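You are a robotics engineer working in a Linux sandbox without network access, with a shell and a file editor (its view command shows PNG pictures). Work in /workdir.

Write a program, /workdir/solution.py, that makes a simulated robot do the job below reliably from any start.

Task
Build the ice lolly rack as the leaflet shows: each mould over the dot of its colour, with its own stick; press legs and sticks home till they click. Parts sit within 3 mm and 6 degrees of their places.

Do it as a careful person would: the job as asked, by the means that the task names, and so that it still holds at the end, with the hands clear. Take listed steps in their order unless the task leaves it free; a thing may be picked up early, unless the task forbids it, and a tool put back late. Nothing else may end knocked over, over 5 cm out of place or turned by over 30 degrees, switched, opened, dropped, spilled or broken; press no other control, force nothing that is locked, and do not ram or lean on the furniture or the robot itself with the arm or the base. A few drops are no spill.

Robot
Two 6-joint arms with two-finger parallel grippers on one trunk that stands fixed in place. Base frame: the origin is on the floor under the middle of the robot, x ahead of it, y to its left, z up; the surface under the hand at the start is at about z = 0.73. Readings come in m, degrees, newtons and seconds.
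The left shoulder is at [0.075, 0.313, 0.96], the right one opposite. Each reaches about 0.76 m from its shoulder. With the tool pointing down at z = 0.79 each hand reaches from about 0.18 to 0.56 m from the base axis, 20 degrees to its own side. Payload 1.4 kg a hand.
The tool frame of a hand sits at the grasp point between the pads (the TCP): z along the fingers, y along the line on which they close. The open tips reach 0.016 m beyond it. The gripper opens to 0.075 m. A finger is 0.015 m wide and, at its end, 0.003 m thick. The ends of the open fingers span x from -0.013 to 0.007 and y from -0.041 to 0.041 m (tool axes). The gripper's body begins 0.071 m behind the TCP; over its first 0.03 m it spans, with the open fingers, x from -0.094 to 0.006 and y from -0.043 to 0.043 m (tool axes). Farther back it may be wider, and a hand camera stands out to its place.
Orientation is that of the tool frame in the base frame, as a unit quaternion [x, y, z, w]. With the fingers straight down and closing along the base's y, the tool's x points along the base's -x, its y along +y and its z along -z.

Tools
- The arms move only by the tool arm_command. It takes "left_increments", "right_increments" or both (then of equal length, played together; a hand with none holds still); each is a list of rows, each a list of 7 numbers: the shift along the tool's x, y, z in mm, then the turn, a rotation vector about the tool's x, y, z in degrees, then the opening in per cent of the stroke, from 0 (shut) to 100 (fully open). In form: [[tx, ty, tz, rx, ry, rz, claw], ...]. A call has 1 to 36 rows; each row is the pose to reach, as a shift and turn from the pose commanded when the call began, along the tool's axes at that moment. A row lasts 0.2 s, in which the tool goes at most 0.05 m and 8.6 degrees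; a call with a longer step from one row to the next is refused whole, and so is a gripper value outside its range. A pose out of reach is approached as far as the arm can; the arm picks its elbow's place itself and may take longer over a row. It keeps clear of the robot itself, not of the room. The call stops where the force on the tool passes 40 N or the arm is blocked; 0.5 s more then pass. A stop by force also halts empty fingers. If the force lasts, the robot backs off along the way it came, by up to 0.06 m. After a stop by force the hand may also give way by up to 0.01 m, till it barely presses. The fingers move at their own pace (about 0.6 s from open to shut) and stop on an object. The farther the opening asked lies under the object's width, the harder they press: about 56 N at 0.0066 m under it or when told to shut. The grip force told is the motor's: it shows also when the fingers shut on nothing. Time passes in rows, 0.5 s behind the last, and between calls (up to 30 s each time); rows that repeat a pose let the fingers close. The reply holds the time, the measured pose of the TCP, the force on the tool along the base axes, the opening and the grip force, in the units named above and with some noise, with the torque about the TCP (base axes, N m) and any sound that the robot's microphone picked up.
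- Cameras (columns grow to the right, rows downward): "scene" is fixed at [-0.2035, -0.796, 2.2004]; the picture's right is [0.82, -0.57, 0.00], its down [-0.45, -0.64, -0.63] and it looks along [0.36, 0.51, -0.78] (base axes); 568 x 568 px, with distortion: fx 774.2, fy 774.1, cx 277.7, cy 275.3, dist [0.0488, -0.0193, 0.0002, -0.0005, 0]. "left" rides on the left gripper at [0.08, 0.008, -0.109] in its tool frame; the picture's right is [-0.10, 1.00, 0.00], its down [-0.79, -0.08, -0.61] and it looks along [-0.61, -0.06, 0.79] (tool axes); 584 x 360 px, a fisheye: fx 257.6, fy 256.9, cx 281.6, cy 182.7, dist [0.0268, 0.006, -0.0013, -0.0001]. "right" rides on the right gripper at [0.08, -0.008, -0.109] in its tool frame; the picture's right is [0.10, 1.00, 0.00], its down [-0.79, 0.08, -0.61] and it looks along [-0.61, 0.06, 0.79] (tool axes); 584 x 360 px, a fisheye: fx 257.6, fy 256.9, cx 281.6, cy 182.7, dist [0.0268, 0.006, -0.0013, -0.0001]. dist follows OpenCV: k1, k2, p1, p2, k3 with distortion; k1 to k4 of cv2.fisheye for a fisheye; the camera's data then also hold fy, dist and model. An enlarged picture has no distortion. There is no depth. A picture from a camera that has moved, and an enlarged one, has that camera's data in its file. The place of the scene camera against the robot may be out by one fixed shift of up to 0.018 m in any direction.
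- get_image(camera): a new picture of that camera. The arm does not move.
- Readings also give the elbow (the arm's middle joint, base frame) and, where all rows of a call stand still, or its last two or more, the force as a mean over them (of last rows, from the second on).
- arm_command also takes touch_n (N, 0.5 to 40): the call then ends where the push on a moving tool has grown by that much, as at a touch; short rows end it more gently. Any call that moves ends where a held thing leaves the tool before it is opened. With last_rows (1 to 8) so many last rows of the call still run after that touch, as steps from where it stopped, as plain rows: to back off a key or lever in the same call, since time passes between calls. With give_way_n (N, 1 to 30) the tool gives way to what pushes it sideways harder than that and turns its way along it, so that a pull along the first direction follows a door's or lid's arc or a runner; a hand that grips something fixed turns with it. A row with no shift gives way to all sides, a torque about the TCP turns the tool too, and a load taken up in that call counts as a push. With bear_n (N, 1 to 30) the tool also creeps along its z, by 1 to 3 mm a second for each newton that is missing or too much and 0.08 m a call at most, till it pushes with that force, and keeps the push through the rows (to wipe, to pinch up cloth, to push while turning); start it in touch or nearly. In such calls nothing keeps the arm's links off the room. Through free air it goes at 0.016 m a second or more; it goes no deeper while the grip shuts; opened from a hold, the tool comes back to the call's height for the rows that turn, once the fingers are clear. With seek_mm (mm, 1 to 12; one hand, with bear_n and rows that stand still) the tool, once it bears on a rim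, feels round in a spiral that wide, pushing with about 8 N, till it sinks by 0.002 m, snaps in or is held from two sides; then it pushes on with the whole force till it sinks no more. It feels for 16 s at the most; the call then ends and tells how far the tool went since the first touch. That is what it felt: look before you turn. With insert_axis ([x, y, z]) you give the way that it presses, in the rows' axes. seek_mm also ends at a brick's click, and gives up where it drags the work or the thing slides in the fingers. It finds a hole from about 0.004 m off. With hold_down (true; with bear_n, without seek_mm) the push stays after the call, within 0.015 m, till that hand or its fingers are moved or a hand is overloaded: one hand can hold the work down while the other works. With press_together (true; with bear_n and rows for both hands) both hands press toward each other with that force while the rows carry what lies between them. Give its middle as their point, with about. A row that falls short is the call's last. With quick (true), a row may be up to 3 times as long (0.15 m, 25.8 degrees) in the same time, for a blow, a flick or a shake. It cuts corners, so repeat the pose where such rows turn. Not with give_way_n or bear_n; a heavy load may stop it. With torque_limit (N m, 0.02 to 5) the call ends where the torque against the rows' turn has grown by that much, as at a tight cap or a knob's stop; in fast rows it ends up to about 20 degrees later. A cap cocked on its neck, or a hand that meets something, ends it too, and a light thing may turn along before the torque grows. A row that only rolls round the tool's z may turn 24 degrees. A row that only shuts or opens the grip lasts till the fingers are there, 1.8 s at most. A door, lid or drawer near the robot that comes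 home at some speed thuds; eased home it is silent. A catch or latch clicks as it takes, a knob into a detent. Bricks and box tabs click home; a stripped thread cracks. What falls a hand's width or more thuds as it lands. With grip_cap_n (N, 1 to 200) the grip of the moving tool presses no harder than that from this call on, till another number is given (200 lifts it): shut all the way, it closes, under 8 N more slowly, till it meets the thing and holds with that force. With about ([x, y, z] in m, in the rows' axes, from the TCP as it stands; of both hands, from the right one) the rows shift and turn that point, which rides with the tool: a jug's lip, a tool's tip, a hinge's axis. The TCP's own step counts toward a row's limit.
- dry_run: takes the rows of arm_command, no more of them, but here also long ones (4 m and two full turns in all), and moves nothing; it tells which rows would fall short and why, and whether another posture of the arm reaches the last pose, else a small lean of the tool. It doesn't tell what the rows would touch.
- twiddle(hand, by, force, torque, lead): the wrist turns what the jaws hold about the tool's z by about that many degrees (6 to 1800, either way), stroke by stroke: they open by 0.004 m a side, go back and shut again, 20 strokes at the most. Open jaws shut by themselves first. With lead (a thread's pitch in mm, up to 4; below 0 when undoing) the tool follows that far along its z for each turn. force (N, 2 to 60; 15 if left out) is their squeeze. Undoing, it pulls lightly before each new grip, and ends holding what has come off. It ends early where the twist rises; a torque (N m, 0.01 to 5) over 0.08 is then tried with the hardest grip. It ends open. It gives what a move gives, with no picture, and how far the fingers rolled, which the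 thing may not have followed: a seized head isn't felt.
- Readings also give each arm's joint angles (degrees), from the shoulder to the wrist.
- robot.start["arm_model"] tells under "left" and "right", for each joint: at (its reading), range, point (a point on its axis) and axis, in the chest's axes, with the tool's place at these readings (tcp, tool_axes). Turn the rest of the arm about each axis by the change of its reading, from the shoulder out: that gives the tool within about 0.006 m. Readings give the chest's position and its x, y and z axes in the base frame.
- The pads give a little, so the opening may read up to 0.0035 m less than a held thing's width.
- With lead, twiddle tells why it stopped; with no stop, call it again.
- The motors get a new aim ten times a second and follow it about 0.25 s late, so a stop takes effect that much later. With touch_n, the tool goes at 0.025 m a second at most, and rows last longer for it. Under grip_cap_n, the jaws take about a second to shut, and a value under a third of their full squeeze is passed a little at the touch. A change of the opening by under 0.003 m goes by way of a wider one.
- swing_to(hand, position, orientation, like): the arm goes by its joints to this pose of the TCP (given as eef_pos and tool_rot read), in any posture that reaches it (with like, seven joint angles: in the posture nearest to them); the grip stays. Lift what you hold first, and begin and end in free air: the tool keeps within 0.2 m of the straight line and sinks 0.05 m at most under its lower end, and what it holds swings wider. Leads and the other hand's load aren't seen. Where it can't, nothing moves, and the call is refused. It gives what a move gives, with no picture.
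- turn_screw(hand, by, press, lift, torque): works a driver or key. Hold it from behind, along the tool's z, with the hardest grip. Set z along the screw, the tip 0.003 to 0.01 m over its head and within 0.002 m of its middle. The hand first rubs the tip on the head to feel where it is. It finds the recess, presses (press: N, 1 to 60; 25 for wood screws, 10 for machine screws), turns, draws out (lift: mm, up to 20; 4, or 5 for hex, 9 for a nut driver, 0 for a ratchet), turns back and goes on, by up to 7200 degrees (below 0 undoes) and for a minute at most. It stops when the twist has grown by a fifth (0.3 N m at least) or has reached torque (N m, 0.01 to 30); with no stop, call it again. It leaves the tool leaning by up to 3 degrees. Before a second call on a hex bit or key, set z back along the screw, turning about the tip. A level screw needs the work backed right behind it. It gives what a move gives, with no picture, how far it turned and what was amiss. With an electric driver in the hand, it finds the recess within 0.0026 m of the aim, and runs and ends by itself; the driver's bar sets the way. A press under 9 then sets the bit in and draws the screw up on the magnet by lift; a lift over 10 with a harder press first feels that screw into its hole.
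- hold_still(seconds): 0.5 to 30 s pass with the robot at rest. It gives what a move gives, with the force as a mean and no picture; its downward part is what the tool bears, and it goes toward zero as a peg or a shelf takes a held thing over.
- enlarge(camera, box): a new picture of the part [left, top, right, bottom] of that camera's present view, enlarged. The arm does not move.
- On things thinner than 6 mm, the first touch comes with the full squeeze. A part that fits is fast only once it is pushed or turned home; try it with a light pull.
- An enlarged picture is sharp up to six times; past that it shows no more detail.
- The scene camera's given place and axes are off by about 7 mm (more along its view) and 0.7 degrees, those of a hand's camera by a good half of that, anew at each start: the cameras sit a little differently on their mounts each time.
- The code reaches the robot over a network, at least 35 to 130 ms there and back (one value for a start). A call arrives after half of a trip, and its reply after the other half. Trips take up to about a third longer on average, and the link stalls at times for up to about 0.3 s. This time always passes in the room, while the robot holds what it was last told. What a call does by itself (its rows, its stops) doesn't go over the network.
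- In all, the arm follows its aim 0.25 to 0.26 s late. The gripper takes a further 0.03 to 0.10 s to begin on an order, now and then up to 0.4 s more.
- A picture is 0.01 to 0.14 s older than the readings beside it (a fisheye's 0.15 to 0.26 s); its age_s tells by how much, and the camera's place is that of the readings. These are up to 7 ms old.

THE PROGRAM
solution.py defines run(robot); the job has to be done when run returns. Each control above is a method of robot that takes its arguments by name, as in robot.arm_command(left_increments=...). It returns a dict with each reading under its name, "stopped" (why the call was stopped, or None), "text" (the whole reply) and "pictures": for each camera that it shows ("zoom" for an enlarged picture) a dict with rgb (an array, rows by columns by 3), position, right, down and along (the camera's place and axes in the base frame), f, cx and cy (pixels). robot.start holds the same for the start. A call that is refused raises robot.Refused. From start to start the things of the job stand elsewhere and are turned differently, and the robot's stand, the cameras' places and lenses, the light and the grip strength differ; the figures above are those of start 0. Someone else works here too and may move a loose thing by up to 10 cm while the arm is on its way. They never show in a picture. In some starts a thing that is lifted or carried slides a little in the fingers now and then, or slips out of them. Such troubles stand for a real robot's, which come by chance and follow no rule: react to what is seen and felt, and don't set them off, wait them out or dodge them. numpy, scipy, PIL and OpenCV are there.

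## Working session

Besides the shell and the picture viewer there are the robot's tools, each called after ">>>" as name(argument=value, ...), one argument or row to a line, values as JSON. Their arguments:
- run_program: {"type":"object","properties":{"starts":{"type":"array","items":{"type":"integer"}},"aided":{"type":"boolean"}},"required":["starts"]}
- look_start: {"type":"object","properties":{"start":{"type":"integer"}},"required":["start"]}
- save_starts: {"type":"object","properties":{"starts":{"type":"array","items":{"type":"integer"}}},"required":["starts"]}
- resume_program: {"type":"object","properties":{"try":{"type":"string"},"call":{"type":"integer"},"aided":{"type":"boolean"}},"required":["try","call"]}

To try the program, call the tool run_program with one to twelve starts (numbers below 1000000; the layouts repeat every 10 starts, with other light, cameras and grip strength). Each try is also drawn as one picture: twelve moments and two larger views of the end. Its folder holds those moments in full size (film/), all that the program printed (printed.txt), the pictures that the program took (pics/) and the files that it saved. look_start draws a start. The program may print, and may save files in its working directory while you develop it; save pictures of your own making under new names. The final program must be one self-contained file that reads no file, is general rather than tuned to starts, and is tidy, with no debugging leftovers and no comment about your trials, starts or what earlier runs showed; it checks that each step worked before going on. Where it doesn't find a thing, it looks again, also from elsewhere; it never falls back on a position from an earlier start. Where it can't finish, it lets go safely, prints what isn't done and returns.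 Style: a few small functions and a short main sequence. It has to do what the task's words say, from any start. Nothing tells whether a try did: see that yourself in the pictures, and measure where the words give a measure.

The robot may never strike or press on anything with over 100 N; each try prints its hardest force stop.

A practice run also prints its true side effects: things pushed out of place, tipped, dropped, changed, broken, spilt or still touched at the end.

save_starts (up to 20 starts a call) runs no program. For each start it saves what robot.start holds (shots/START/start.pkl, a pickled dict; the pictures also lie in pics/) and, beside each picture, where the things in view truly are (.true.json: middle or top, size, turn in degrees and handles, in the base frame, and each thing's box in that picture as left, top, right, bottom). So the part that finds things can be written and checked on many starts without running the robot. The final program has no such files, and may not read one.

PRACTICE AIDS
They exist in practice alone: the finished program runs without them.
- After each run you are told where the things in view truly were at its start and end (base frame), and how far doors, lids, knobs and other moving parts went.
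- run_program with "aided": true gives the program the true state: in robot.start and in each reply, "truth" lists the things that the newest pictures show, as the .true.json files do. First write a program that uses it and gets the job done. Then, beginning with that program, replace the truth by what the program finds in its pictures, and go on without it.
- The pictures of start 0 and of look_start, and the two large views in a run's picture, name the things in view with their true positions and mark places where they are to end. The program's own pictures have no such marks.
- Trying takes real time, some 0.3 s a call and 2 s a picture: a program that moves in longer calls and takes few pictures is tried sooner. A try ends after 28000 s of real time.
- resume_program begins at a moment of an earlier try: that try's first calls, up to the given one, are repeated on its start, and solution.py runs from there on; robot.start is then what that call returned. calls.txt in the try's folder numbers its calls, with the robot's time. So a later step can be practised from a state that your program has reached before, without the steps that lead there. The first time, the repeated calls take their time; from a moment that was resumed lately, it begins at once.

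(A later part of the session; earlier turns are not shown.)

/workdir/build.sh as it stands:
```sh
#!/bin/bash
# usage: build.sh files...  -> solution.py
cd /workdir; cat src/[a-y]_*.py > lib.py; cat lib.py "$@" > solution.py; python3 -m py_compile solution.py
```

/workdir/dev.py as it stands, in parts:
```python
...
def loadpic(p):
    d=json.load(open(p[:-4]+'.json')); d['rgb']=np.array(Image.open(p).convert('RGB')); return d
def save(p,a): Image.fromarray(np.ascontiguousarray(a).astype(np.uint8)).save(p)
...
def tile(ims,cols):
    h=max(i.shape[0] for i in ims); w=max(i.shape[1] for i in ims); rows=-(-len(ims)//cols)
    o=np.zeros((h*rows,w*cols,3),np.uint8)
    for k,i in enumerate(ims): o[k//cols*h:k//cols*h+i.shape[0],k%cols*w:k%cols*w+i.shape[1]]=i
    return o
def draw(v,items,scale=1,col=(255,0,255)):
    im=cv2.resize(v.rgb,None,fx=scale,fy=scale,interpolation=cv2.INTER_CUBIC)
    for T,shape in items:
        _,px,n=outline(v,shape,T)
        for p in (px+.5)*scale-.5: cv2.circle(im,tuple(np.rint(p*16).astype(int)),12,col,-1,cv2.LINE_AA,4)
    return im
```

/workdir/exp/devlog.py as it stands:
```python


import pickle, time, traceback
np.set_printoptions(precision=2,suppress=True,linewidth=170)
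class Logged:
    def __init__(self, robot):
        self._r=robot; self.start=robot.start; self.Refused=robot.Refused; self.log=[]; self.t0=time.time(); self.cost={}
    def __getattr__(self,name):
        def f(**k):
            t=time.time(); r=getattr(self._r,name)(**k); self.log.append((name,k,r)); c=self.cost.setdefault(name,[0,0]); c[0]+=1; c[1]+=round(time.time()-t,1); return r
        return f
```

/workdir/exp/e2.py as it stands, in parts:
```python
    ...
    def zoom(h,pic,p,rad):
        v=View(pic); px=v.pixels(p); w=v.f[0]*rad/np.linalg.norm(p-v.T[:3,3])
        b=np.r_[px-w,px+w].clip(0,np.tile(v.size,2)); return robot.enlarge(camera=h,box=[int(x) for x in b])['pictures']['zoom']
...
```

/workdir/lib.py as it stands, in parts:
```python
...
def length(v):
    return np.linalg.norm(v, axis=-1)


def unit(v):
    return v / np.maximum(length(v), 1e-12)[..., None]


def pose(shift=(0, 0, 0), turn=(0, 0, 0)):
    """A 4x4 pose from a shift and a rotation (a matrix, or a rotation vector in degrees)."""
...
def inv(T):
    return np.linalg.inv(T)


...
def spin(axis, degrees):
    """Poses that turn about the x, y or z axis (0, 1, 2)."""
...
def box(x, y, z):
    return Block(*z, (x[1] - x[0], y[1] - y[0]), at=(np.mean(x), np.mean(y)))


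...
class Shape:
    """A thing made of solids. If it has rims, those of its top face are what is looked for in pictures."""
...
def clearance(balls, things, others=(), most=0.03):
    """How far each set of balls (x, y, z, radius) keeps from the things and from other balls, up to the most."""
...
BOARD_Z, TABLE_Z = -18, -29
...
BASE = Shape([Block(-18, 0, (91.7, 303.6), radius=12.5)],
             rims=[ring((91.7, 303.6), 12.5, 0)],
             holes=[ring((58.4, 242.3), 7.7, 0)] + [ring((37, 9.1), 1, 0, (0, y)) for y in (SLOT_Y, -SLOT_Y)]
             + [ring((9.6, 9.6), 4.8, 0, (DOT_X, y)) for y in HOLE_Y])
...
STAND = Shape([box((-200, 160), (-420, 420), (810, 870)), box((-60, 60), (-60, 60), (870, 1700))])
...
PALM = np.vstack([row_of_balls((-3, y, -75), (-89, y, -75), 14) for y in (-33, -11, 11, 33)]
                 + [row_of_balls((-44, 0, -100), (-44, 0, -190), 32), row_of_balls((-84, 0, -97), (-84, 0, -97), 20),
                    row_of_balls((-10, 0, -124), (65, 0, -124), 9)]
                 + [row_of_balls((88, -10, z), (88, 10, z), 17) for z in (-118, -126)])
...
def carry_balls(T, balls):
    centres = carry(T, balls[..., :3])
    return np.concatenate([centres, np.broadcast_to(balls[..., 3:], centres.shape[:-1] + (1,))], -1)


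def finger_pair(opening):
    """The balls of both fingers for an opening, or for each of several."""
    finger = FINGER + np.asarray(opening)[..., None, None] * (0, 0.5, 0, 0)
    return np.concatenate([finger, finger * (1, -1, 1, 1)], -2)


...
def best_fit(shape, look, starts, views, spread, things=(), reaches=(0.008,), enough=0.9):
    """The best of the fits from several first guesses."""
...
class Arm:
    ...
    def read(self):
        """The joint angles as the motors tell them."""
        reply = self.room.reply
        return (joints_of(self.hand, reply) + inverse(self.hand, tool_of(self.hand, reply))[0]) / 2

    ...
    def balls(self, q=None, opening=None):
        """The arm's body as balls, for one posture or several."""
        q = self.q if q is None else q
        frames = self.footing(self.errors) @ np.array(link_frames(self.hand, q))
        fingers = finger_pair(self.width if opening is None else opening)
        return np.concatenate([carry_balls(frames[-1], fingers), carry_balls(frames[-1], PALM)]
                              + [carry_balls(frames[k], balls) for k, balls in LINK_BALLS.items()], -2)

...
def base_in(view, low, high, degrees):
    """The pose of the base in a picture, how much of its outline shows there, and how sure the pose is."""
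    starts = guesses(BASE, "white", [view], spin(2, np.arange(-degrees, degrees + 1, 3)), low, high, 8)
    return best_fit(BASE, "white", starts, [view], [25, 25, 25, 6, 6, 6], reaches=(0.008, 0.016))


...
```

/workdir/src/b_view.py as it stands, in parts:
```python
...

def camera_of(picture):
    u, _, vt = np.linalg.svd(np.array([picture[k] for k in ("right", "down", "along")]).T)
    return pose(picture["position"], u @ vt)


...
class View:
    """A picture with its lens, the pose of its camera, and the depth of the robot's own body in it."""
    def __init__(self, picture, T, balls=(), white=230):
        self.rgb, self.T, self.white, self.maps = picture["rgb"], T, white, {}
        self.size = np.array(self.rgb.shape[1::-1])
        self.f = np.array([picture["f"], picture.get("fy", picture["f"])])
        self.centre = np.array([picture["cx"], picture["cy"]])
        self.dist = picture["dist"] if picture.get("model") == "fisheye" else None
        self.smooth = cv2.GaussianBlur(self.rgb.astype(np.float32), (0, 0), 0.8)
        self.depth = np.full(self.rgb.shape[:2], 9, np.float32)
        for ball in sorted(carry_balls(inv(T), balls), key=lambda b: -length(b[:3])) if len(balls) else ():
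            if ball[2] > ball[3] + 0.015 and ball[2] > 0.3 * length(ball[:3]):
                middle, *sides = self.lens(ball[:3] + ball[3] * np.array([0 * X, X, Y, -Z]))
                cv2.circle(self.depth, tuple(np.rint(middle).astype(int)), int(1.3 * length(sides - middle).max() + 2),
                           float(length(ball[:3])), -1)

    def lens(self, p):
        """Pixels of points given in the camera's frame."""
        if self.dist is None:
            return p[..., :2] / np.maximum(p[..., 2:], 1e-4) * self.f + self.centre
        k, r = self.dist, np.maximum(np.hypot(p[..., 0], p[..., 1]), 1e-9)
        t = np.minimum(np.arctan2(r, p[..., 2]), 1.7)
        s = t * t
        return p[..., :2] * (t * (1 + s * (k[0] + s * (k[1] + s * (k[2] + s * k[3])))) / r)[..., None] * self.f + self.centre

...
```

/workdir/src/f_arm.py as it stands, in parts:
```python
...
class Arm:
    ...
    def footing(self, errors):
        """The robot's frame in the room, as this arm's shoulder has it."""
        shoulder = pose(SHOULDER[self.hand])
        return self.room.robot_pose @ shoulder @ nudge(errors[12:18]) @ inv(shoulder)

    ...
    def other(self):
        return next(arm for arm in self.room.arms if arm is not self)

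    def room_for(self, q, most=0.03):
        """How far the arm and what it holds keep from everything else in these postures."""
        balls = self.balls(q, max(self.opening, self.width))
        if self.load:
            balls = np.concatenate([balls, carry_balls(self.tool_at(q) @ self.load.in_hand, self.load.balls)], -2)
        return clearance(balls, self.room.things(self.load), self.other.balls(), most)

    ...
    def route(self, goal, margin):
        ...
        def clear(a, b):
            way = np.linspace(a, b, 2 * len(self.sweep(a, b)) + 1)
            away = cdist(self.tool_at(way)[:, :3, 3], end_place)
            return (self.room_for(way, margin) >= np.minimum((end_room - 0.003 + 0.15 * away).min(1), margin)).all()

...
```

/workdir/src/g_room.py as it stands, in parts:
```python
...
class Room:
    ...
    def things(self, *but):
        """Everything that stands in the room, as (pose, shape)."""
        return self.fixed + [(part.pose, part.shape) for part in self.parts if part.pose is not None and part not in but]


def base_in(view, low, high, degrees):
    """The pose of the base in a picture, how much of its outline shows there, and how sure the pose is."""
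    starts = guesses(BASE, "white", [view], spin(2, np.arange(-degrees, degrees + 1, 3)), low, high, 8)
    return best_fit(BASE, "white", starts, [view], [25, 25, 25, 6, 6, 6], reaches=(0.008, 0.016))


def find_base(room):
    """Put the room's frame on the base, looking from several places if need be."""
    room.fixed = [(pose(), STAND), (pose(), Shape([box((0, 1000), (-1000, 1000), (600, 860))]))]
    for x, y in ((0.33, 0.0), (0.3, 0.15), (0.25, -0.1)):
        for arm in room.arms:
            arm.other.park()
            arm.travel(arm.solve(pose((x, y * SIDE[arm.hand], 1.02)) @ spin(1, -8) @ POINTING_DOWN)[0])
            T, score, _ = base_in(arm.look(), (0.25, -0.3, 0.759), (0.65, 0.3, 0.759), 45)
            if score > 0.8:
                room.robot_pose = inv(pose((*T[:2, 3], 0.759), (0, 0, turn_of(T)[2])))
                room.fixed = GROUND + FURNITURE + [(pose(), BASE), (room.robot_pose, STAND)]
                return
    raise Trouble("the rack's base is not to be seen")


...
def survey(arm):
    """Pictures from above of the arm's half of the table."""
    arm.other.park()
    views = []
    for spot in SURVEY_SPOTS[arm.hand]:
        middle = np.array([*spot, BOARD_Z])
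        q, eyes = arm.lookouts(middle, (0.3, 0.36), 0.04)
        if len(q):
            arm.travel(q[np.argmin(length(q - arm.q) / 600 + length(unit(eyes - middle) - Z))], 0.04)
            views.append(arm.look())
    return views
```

View /workdir/v/a.png

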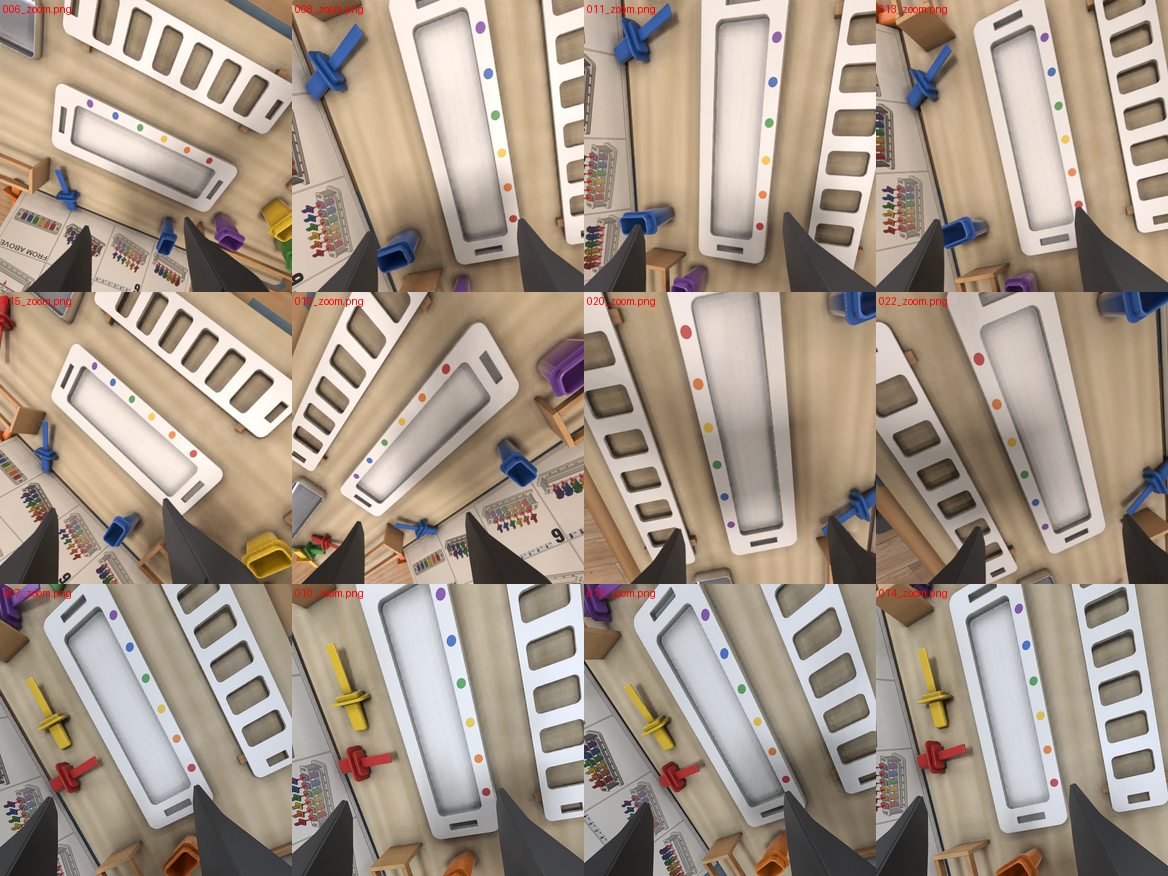

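```bash
cd /workdir; python3 - <<'E'
s=open('/workdir/src/b_view.py').read()
a=s.index('        for ball in sorted'); b=s.index('    def lens')
s=s[:a]+'''        balls = carry_balls(inv(T), np.reshape(balls, (-1, 4)))
        for ball in balls[np.argsort(-length(balls[:, :3]))]:
            across = unit(np.cross(ball[:3], (1, 0.01, 0)))
            rim = ball[:3] + (1.3 * ball[3] + 0.001) * OCTAGON @ [across, np.cross(unit(ball[:3]), across)]
            if rim[:, 2].min() > 0.015:
                cv2.fillConvexPoly(self.depth, np.rint(self.lens(rim)).astype(np.int32), float(length(ball[:3])))

'''+s[b:]
s=s.replace("def camera_of","OCTAGON = spin(2, np.arange(0, 360, 45))[:, :2, 0]\n\n\ndef camera_of")
open('/workdir/src/b_view.py','w').write(s)
E
./build.sh exp/devlog.py exp/e3.py
python3 - <<'E'
from dev import *
d=pickle.load(open('runs/008_start10/data.pkl','rb')); a=d['arms'][0]; ims=[]
for p in sorted(glob.glob('runs/008_start10/pics/0*zoom.png'))[:4]:
    z=loadpic(p); C=d['robot_pose']@camera_of(z); Tt=C@inv(a['mount'])
    v=View(z,C,carry_balls(Tt,np.vstack([finger_pair(.075),PALM]))); T,s,_=base_in(v,(-.06,-.06,0),(.06,.06,0),12); print(p,s)
    im=draw(v,[(T,BASE)]); m=v.depth<1; im[m]=im[m]*.7+[0,70,0]; ims.append(im)
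save('v/a.png',tile(ims,2)[::2,::2])
E
```

```text
runs/008_start10/pics/006_zoom.png 1.0
runs/008_start10/pics/008_zoom.png 0.9982547993019197
runs/008_start10/pics/011_zoom.png 0.9949748743718593
runs/008_start10/pics/013_zoom.png 0.6716981132075471
```

View /workdir/v/a.png

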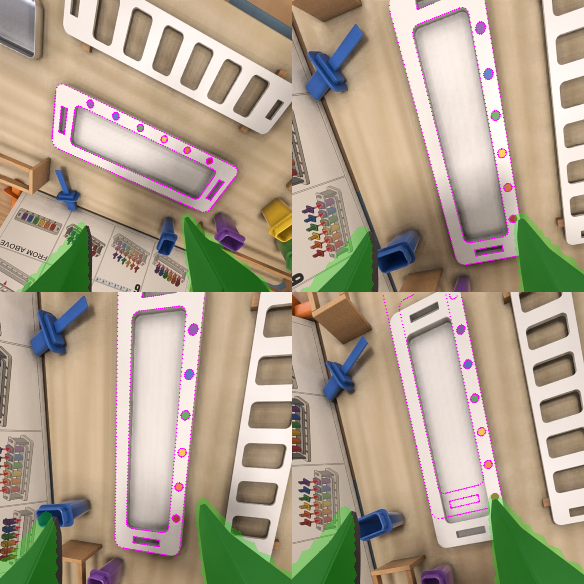

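```bash
cd /workdir; python3 - <<'E'
s=open('/workdir/src/g_room.py').read()
s=s.replace('''    return best_fit(BASE, "white", starts, [view], [25, 25, 25, 6, 6, 6], reaches=(0.008, 0.016))

''','''    starts = [T @ pose((0, y, 0)) for y in (0, 0.03, -0.03) for T in starts]
    return best_fit(BASE, "white", starts, [view], [25, 25, 25, 6, 6, 6], reaches=(0.008, 0.016))

''',1)
open('/workdir/src/g_room.py','w').write(s)
E
./build.sh exp/devlog.py exp/e3.py
```

```text
(no output)
```

>>> run_program(
  starts=[10,11],
  aided=true,
)

```text
start 10: the program ran to its end; ended at 20 s after 11 calls; force stops 0; side effects: none; picture: runs/009_start10/film.png
truly, at the start (base frame, m): drip pan middle [0.37, -0.21, 0.752], turned -90.0 degrees; rack plate middle [0.33, 0.09, 0.756], turned -90.0 degrees; lolly mould middle [0.63, 0.425, 0.77], turned 12.0 degrees; lolly mould middle [0.45, 0.513, 0.781], turned 88.0 degrees; lolly mould middle [0.443, 0.341, 0.781], turned -97.0 degrees; lolly mould middle [0.49, 0.411, 0.781], turned -44.0 degrees; lolly mould middle [0.563, 0.191, 0.781], turned 98.0 degrees; lolly mould middle [0.502, 0.282, 0.781], turned 176.0 degrees; rack leg middle [0.375, 0.425, 0.791], turned -90.0 degrees; rack leg middle [0.375, 0.345, 0.791], turned -90.0 degrees; lolly stick middle [0.471, -0.215, 0.758], turned 30.0 degrees; lolly stick middle [0.652, -0.138, 0.745], turned 97.0 degrees; lolly stick middle [0.458, -0.323, 0.753], turned 142.0 degrees; lolly stick middle [0.441, -0.285, 0.754], turned 48.0 degrees; lolly stick middle [0.577, -0.026, 0.758], turned -159.0 degrees; lolly stick middle [0.284, -0.15, 0.76], turned 26.0 degrees
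truly, at the end (base frame, m): drip pan middle [0.37, -0.21, 0.752], turned -90.0 degrees; rack plate middle [0.33, 0.09, 0.756], turned -90.0 degrees; lolly mould middle [0.63, 0.425, 0.77], turned 12.0 degrees; lolly mould middle [0.45, 0.513, 0.781], turned 88.0 degrees; lolly mould middle [0.443, 0.341, 0.781], turned -97.0 degrees; lolly mould middle [0.49, 0.411, 0.781], turned -44.0 degrees; lolly mould middle [0.563, 0.191, 0.781], turned 98.0 degrees; lolly mould middle [0.502, 0.282, 0.781], turned 176.0 degrees; rack leg middle [0.375, 0.425, 0.791], turned -90.0 degrees; rack leg middle [0.375, 0.345, 0.791], turned -90.0 degrees; lolly stick middle [0.471, -0.215, 0.758], turned 30.0 degrees; lolly stick middle [0.652, -0.138, 0.745], turned 97.0 degrees; lolly stick middle [0.458, -0.323, 0.753], turned 142.0 degrees; lolly stick middle [0.441, -0.285, 0.754], turned 48.0 degrees; lolly stick middle [0.577, -0.026, 0.758], turned -159.0 degrees; lolly stick middle [0.284, -0.15, 0.76], turned 26.0 degrees
Traceback (most recent call last):
  File "solution.py", line 880, in run
    calibrate_arm(arm)
    ~~~~~~~~~~~~~^^^^^
  File "solution.py", line 844, in calibrate_arm
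    arm.travel(tried[-1], 0.06)
    ~~~~~~~~~~^^^^^^^^^^^^^^^^^
  File "solution.py", line 732, in travel
    corners = [self.q] + self.route(goal, margin)
                         ~~~~~~~~~~^^^^^^^^^^^^^^
  File "solution.py", line 724, in route
    firsts, lasts = firsts + [point] * first, lasts + [point] * last
                             ~~~~~~~~^~~~~~~
TypeError: can't multiply sequence by non-int of type 'numpy.bool'
{'arm_command': [6, 8.0], 'get_image': [1, 1.6], 'enlarge': [4, 5.4]} 15.747053623199463 19.9

start 11: the program ran to its end; ended at 99 s after 56 calls; force stops 0; side effects: none; picture: runs/009_start11/film.png
truly, at the start (base frame, m): drip pan middle [0.404, -0.433, 0.752], turned -110.0 degrees; rack plate middle [0.38, -0.06, 0.756], turned -90.0 degrees; lolly mould middle [0.337, 0.254, 0.781], turned -26.0 degrees; lolly mould middle [0.521, 0.132, 0.781], turned -67.0 degrees; lolly mould middle [0.701, 0.274, 0.77], turned -3.0 degrees; lolly mould middle [0.392, 0.361, 0.781], turned -41.0 degrees; lolly mould middle [0.714, 0.323, 0.743], turned -33.0 degrees; lolly mould middle [0.537, 0.35, 0.781], turned 156.0 degrees; rack leg middle [0.425, 0.275, 0.791], turned -90.0 degrees; rack leg middle [0.425, 0.195, 0.791], turned -90.0 degrees; lolly stick middle [0.615, -0.033, 0.758], turned 176.0 degrees; lolly stick middle [0.683, -0.466, 0.742], turned -172.0 degrees; lolly stick middle [0.603, -0.118, 0.758], turned -98.0 degrees; lolly stick middle [0.473, -0.253, 0.758], turned -164.0 degrees; lolly stick middle [0.678, -0.656, 0.747], turned 146.0 degrees; lolly stick middle [0.568, -0.255, 0.758], turned 158.0 degrees
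truly, at the end (base frame, m): drip pan middle [0.404, -0.433, 0.752], turned -110.0 degrees; rack plate middle [0.38, -0.06, 0.756], turned -90.0 degrees; lolly mould middle [0.337, 0.254, 0.781], turned -26.0 degrees; lolly mould middle [0.521, 0.132, 0.781], turned -67.0 degrees; lolly mould middle [0.701, 0.274, 0.77], turned -3.0 degrees; lolly mould middle [0.392, 0.361, 0.781], turned -41.0 degrees; lolly mould middle [0.714, 0.323, 0.743], turned -33.0 degrees; lolly mould middle [0.537, 0.35, 0.781], turned 156.0 degrees; rack leg middle [0.425, 0.275, 0.791], turned -90.0 degrees; rack leg middle [0.425, 0.195, 0.791], turned -90.0 degrees; lolly stick middle [0.615, -0.033, 0.758], turned 176.0 degrees; lolly stick middle [0.683, -0.466, 0.742], turned -172.0 degrees; lolly stick middle [0.603, -0.118, 0.758], turned -98.0 degrees; lolly stick middle [0.473, -0.253, 0.758], turned -164.0 degrees; lolly stick middle [0.678, -0.656, 0.747], turned 146.0 degrees; lolly stick middle [0.568, -0.255, 0.758], turned 158.0 degrees
left [ -0.07  -0.1   -0.06  -2.74   0.57  -0.3   -0.     0.05   0.03   0.28   0.84   0.68 -24.58  21.09  -0.69   0.21  -0.98  -0.27   3.72   1.08   6.68   0.01  -0.42  -0.5 ] rms [0.65 0.75 0.44 0.07 0.14 0.1 ] white [217.83 221.79 228.23]
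right [ -0.26   0.07   0.54  -1.61  -1.7    0.23  -0.     0.05   0.03   0.31   0.74   1.08 -25.29  20.54  -1.67   0.09  -1.44  -1.02  -6.32   0.23   5.1    0.08  -0.11   0.16] rms [0.52 0.66 0.35 0.08 0.11 0.14] white [232.9  230.25 231.95]
{'arm_command': [31, 47.60000000000001], 'get_image': [1, 1.4], 'enlarge': [24, 33.400000000000006]} 85.46792387962341 98.9
```

```bash
cd /workdir; python3 - <<'E'
s=open('/workdir/src/g_room.py').read()
s=s.replace("np.array([*spot, BOARD_Z])","np.array([*spot, BOARD_Z / 1000])")
s=s.replace("[(pose(), STAND), (pose(), Shape([box((0, 1000), (-1000, 1000), (600, 860))]))]","[(pose(), Shape([box((0, 1000), (-1000, 1000), (600, 860))]))]").replace(", (room.robot_pose, STAND)]","]")
open('/workdir/src/g_room.py','w').write(s)
s=open('/workdir/src/f_arm.py').read()
s=s.replace("            return (self.room_for(way, margin) >= np.minimum((end_room - 0.003 + 0.15 * away).min(1), margin)).all()","            return all(self.room_for(way, margin) >= np.minimum((end_room - 0.003 + 0.15 * away).min(1), margin))")
s=s.replace("        return clearance(balls, self.room.things(self.load), self.other.balls(), most)","        things = self.room.things(self.load) + [(self.footing(self.errors), STAND)]\n        return clearance(balls, things, self.other.balls(), most)")
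open('/workdir/src/f_arm.py','w').write(s)
E
./build.sh exp/devlog.py exp/e3.py
```

```text
(no output)
```

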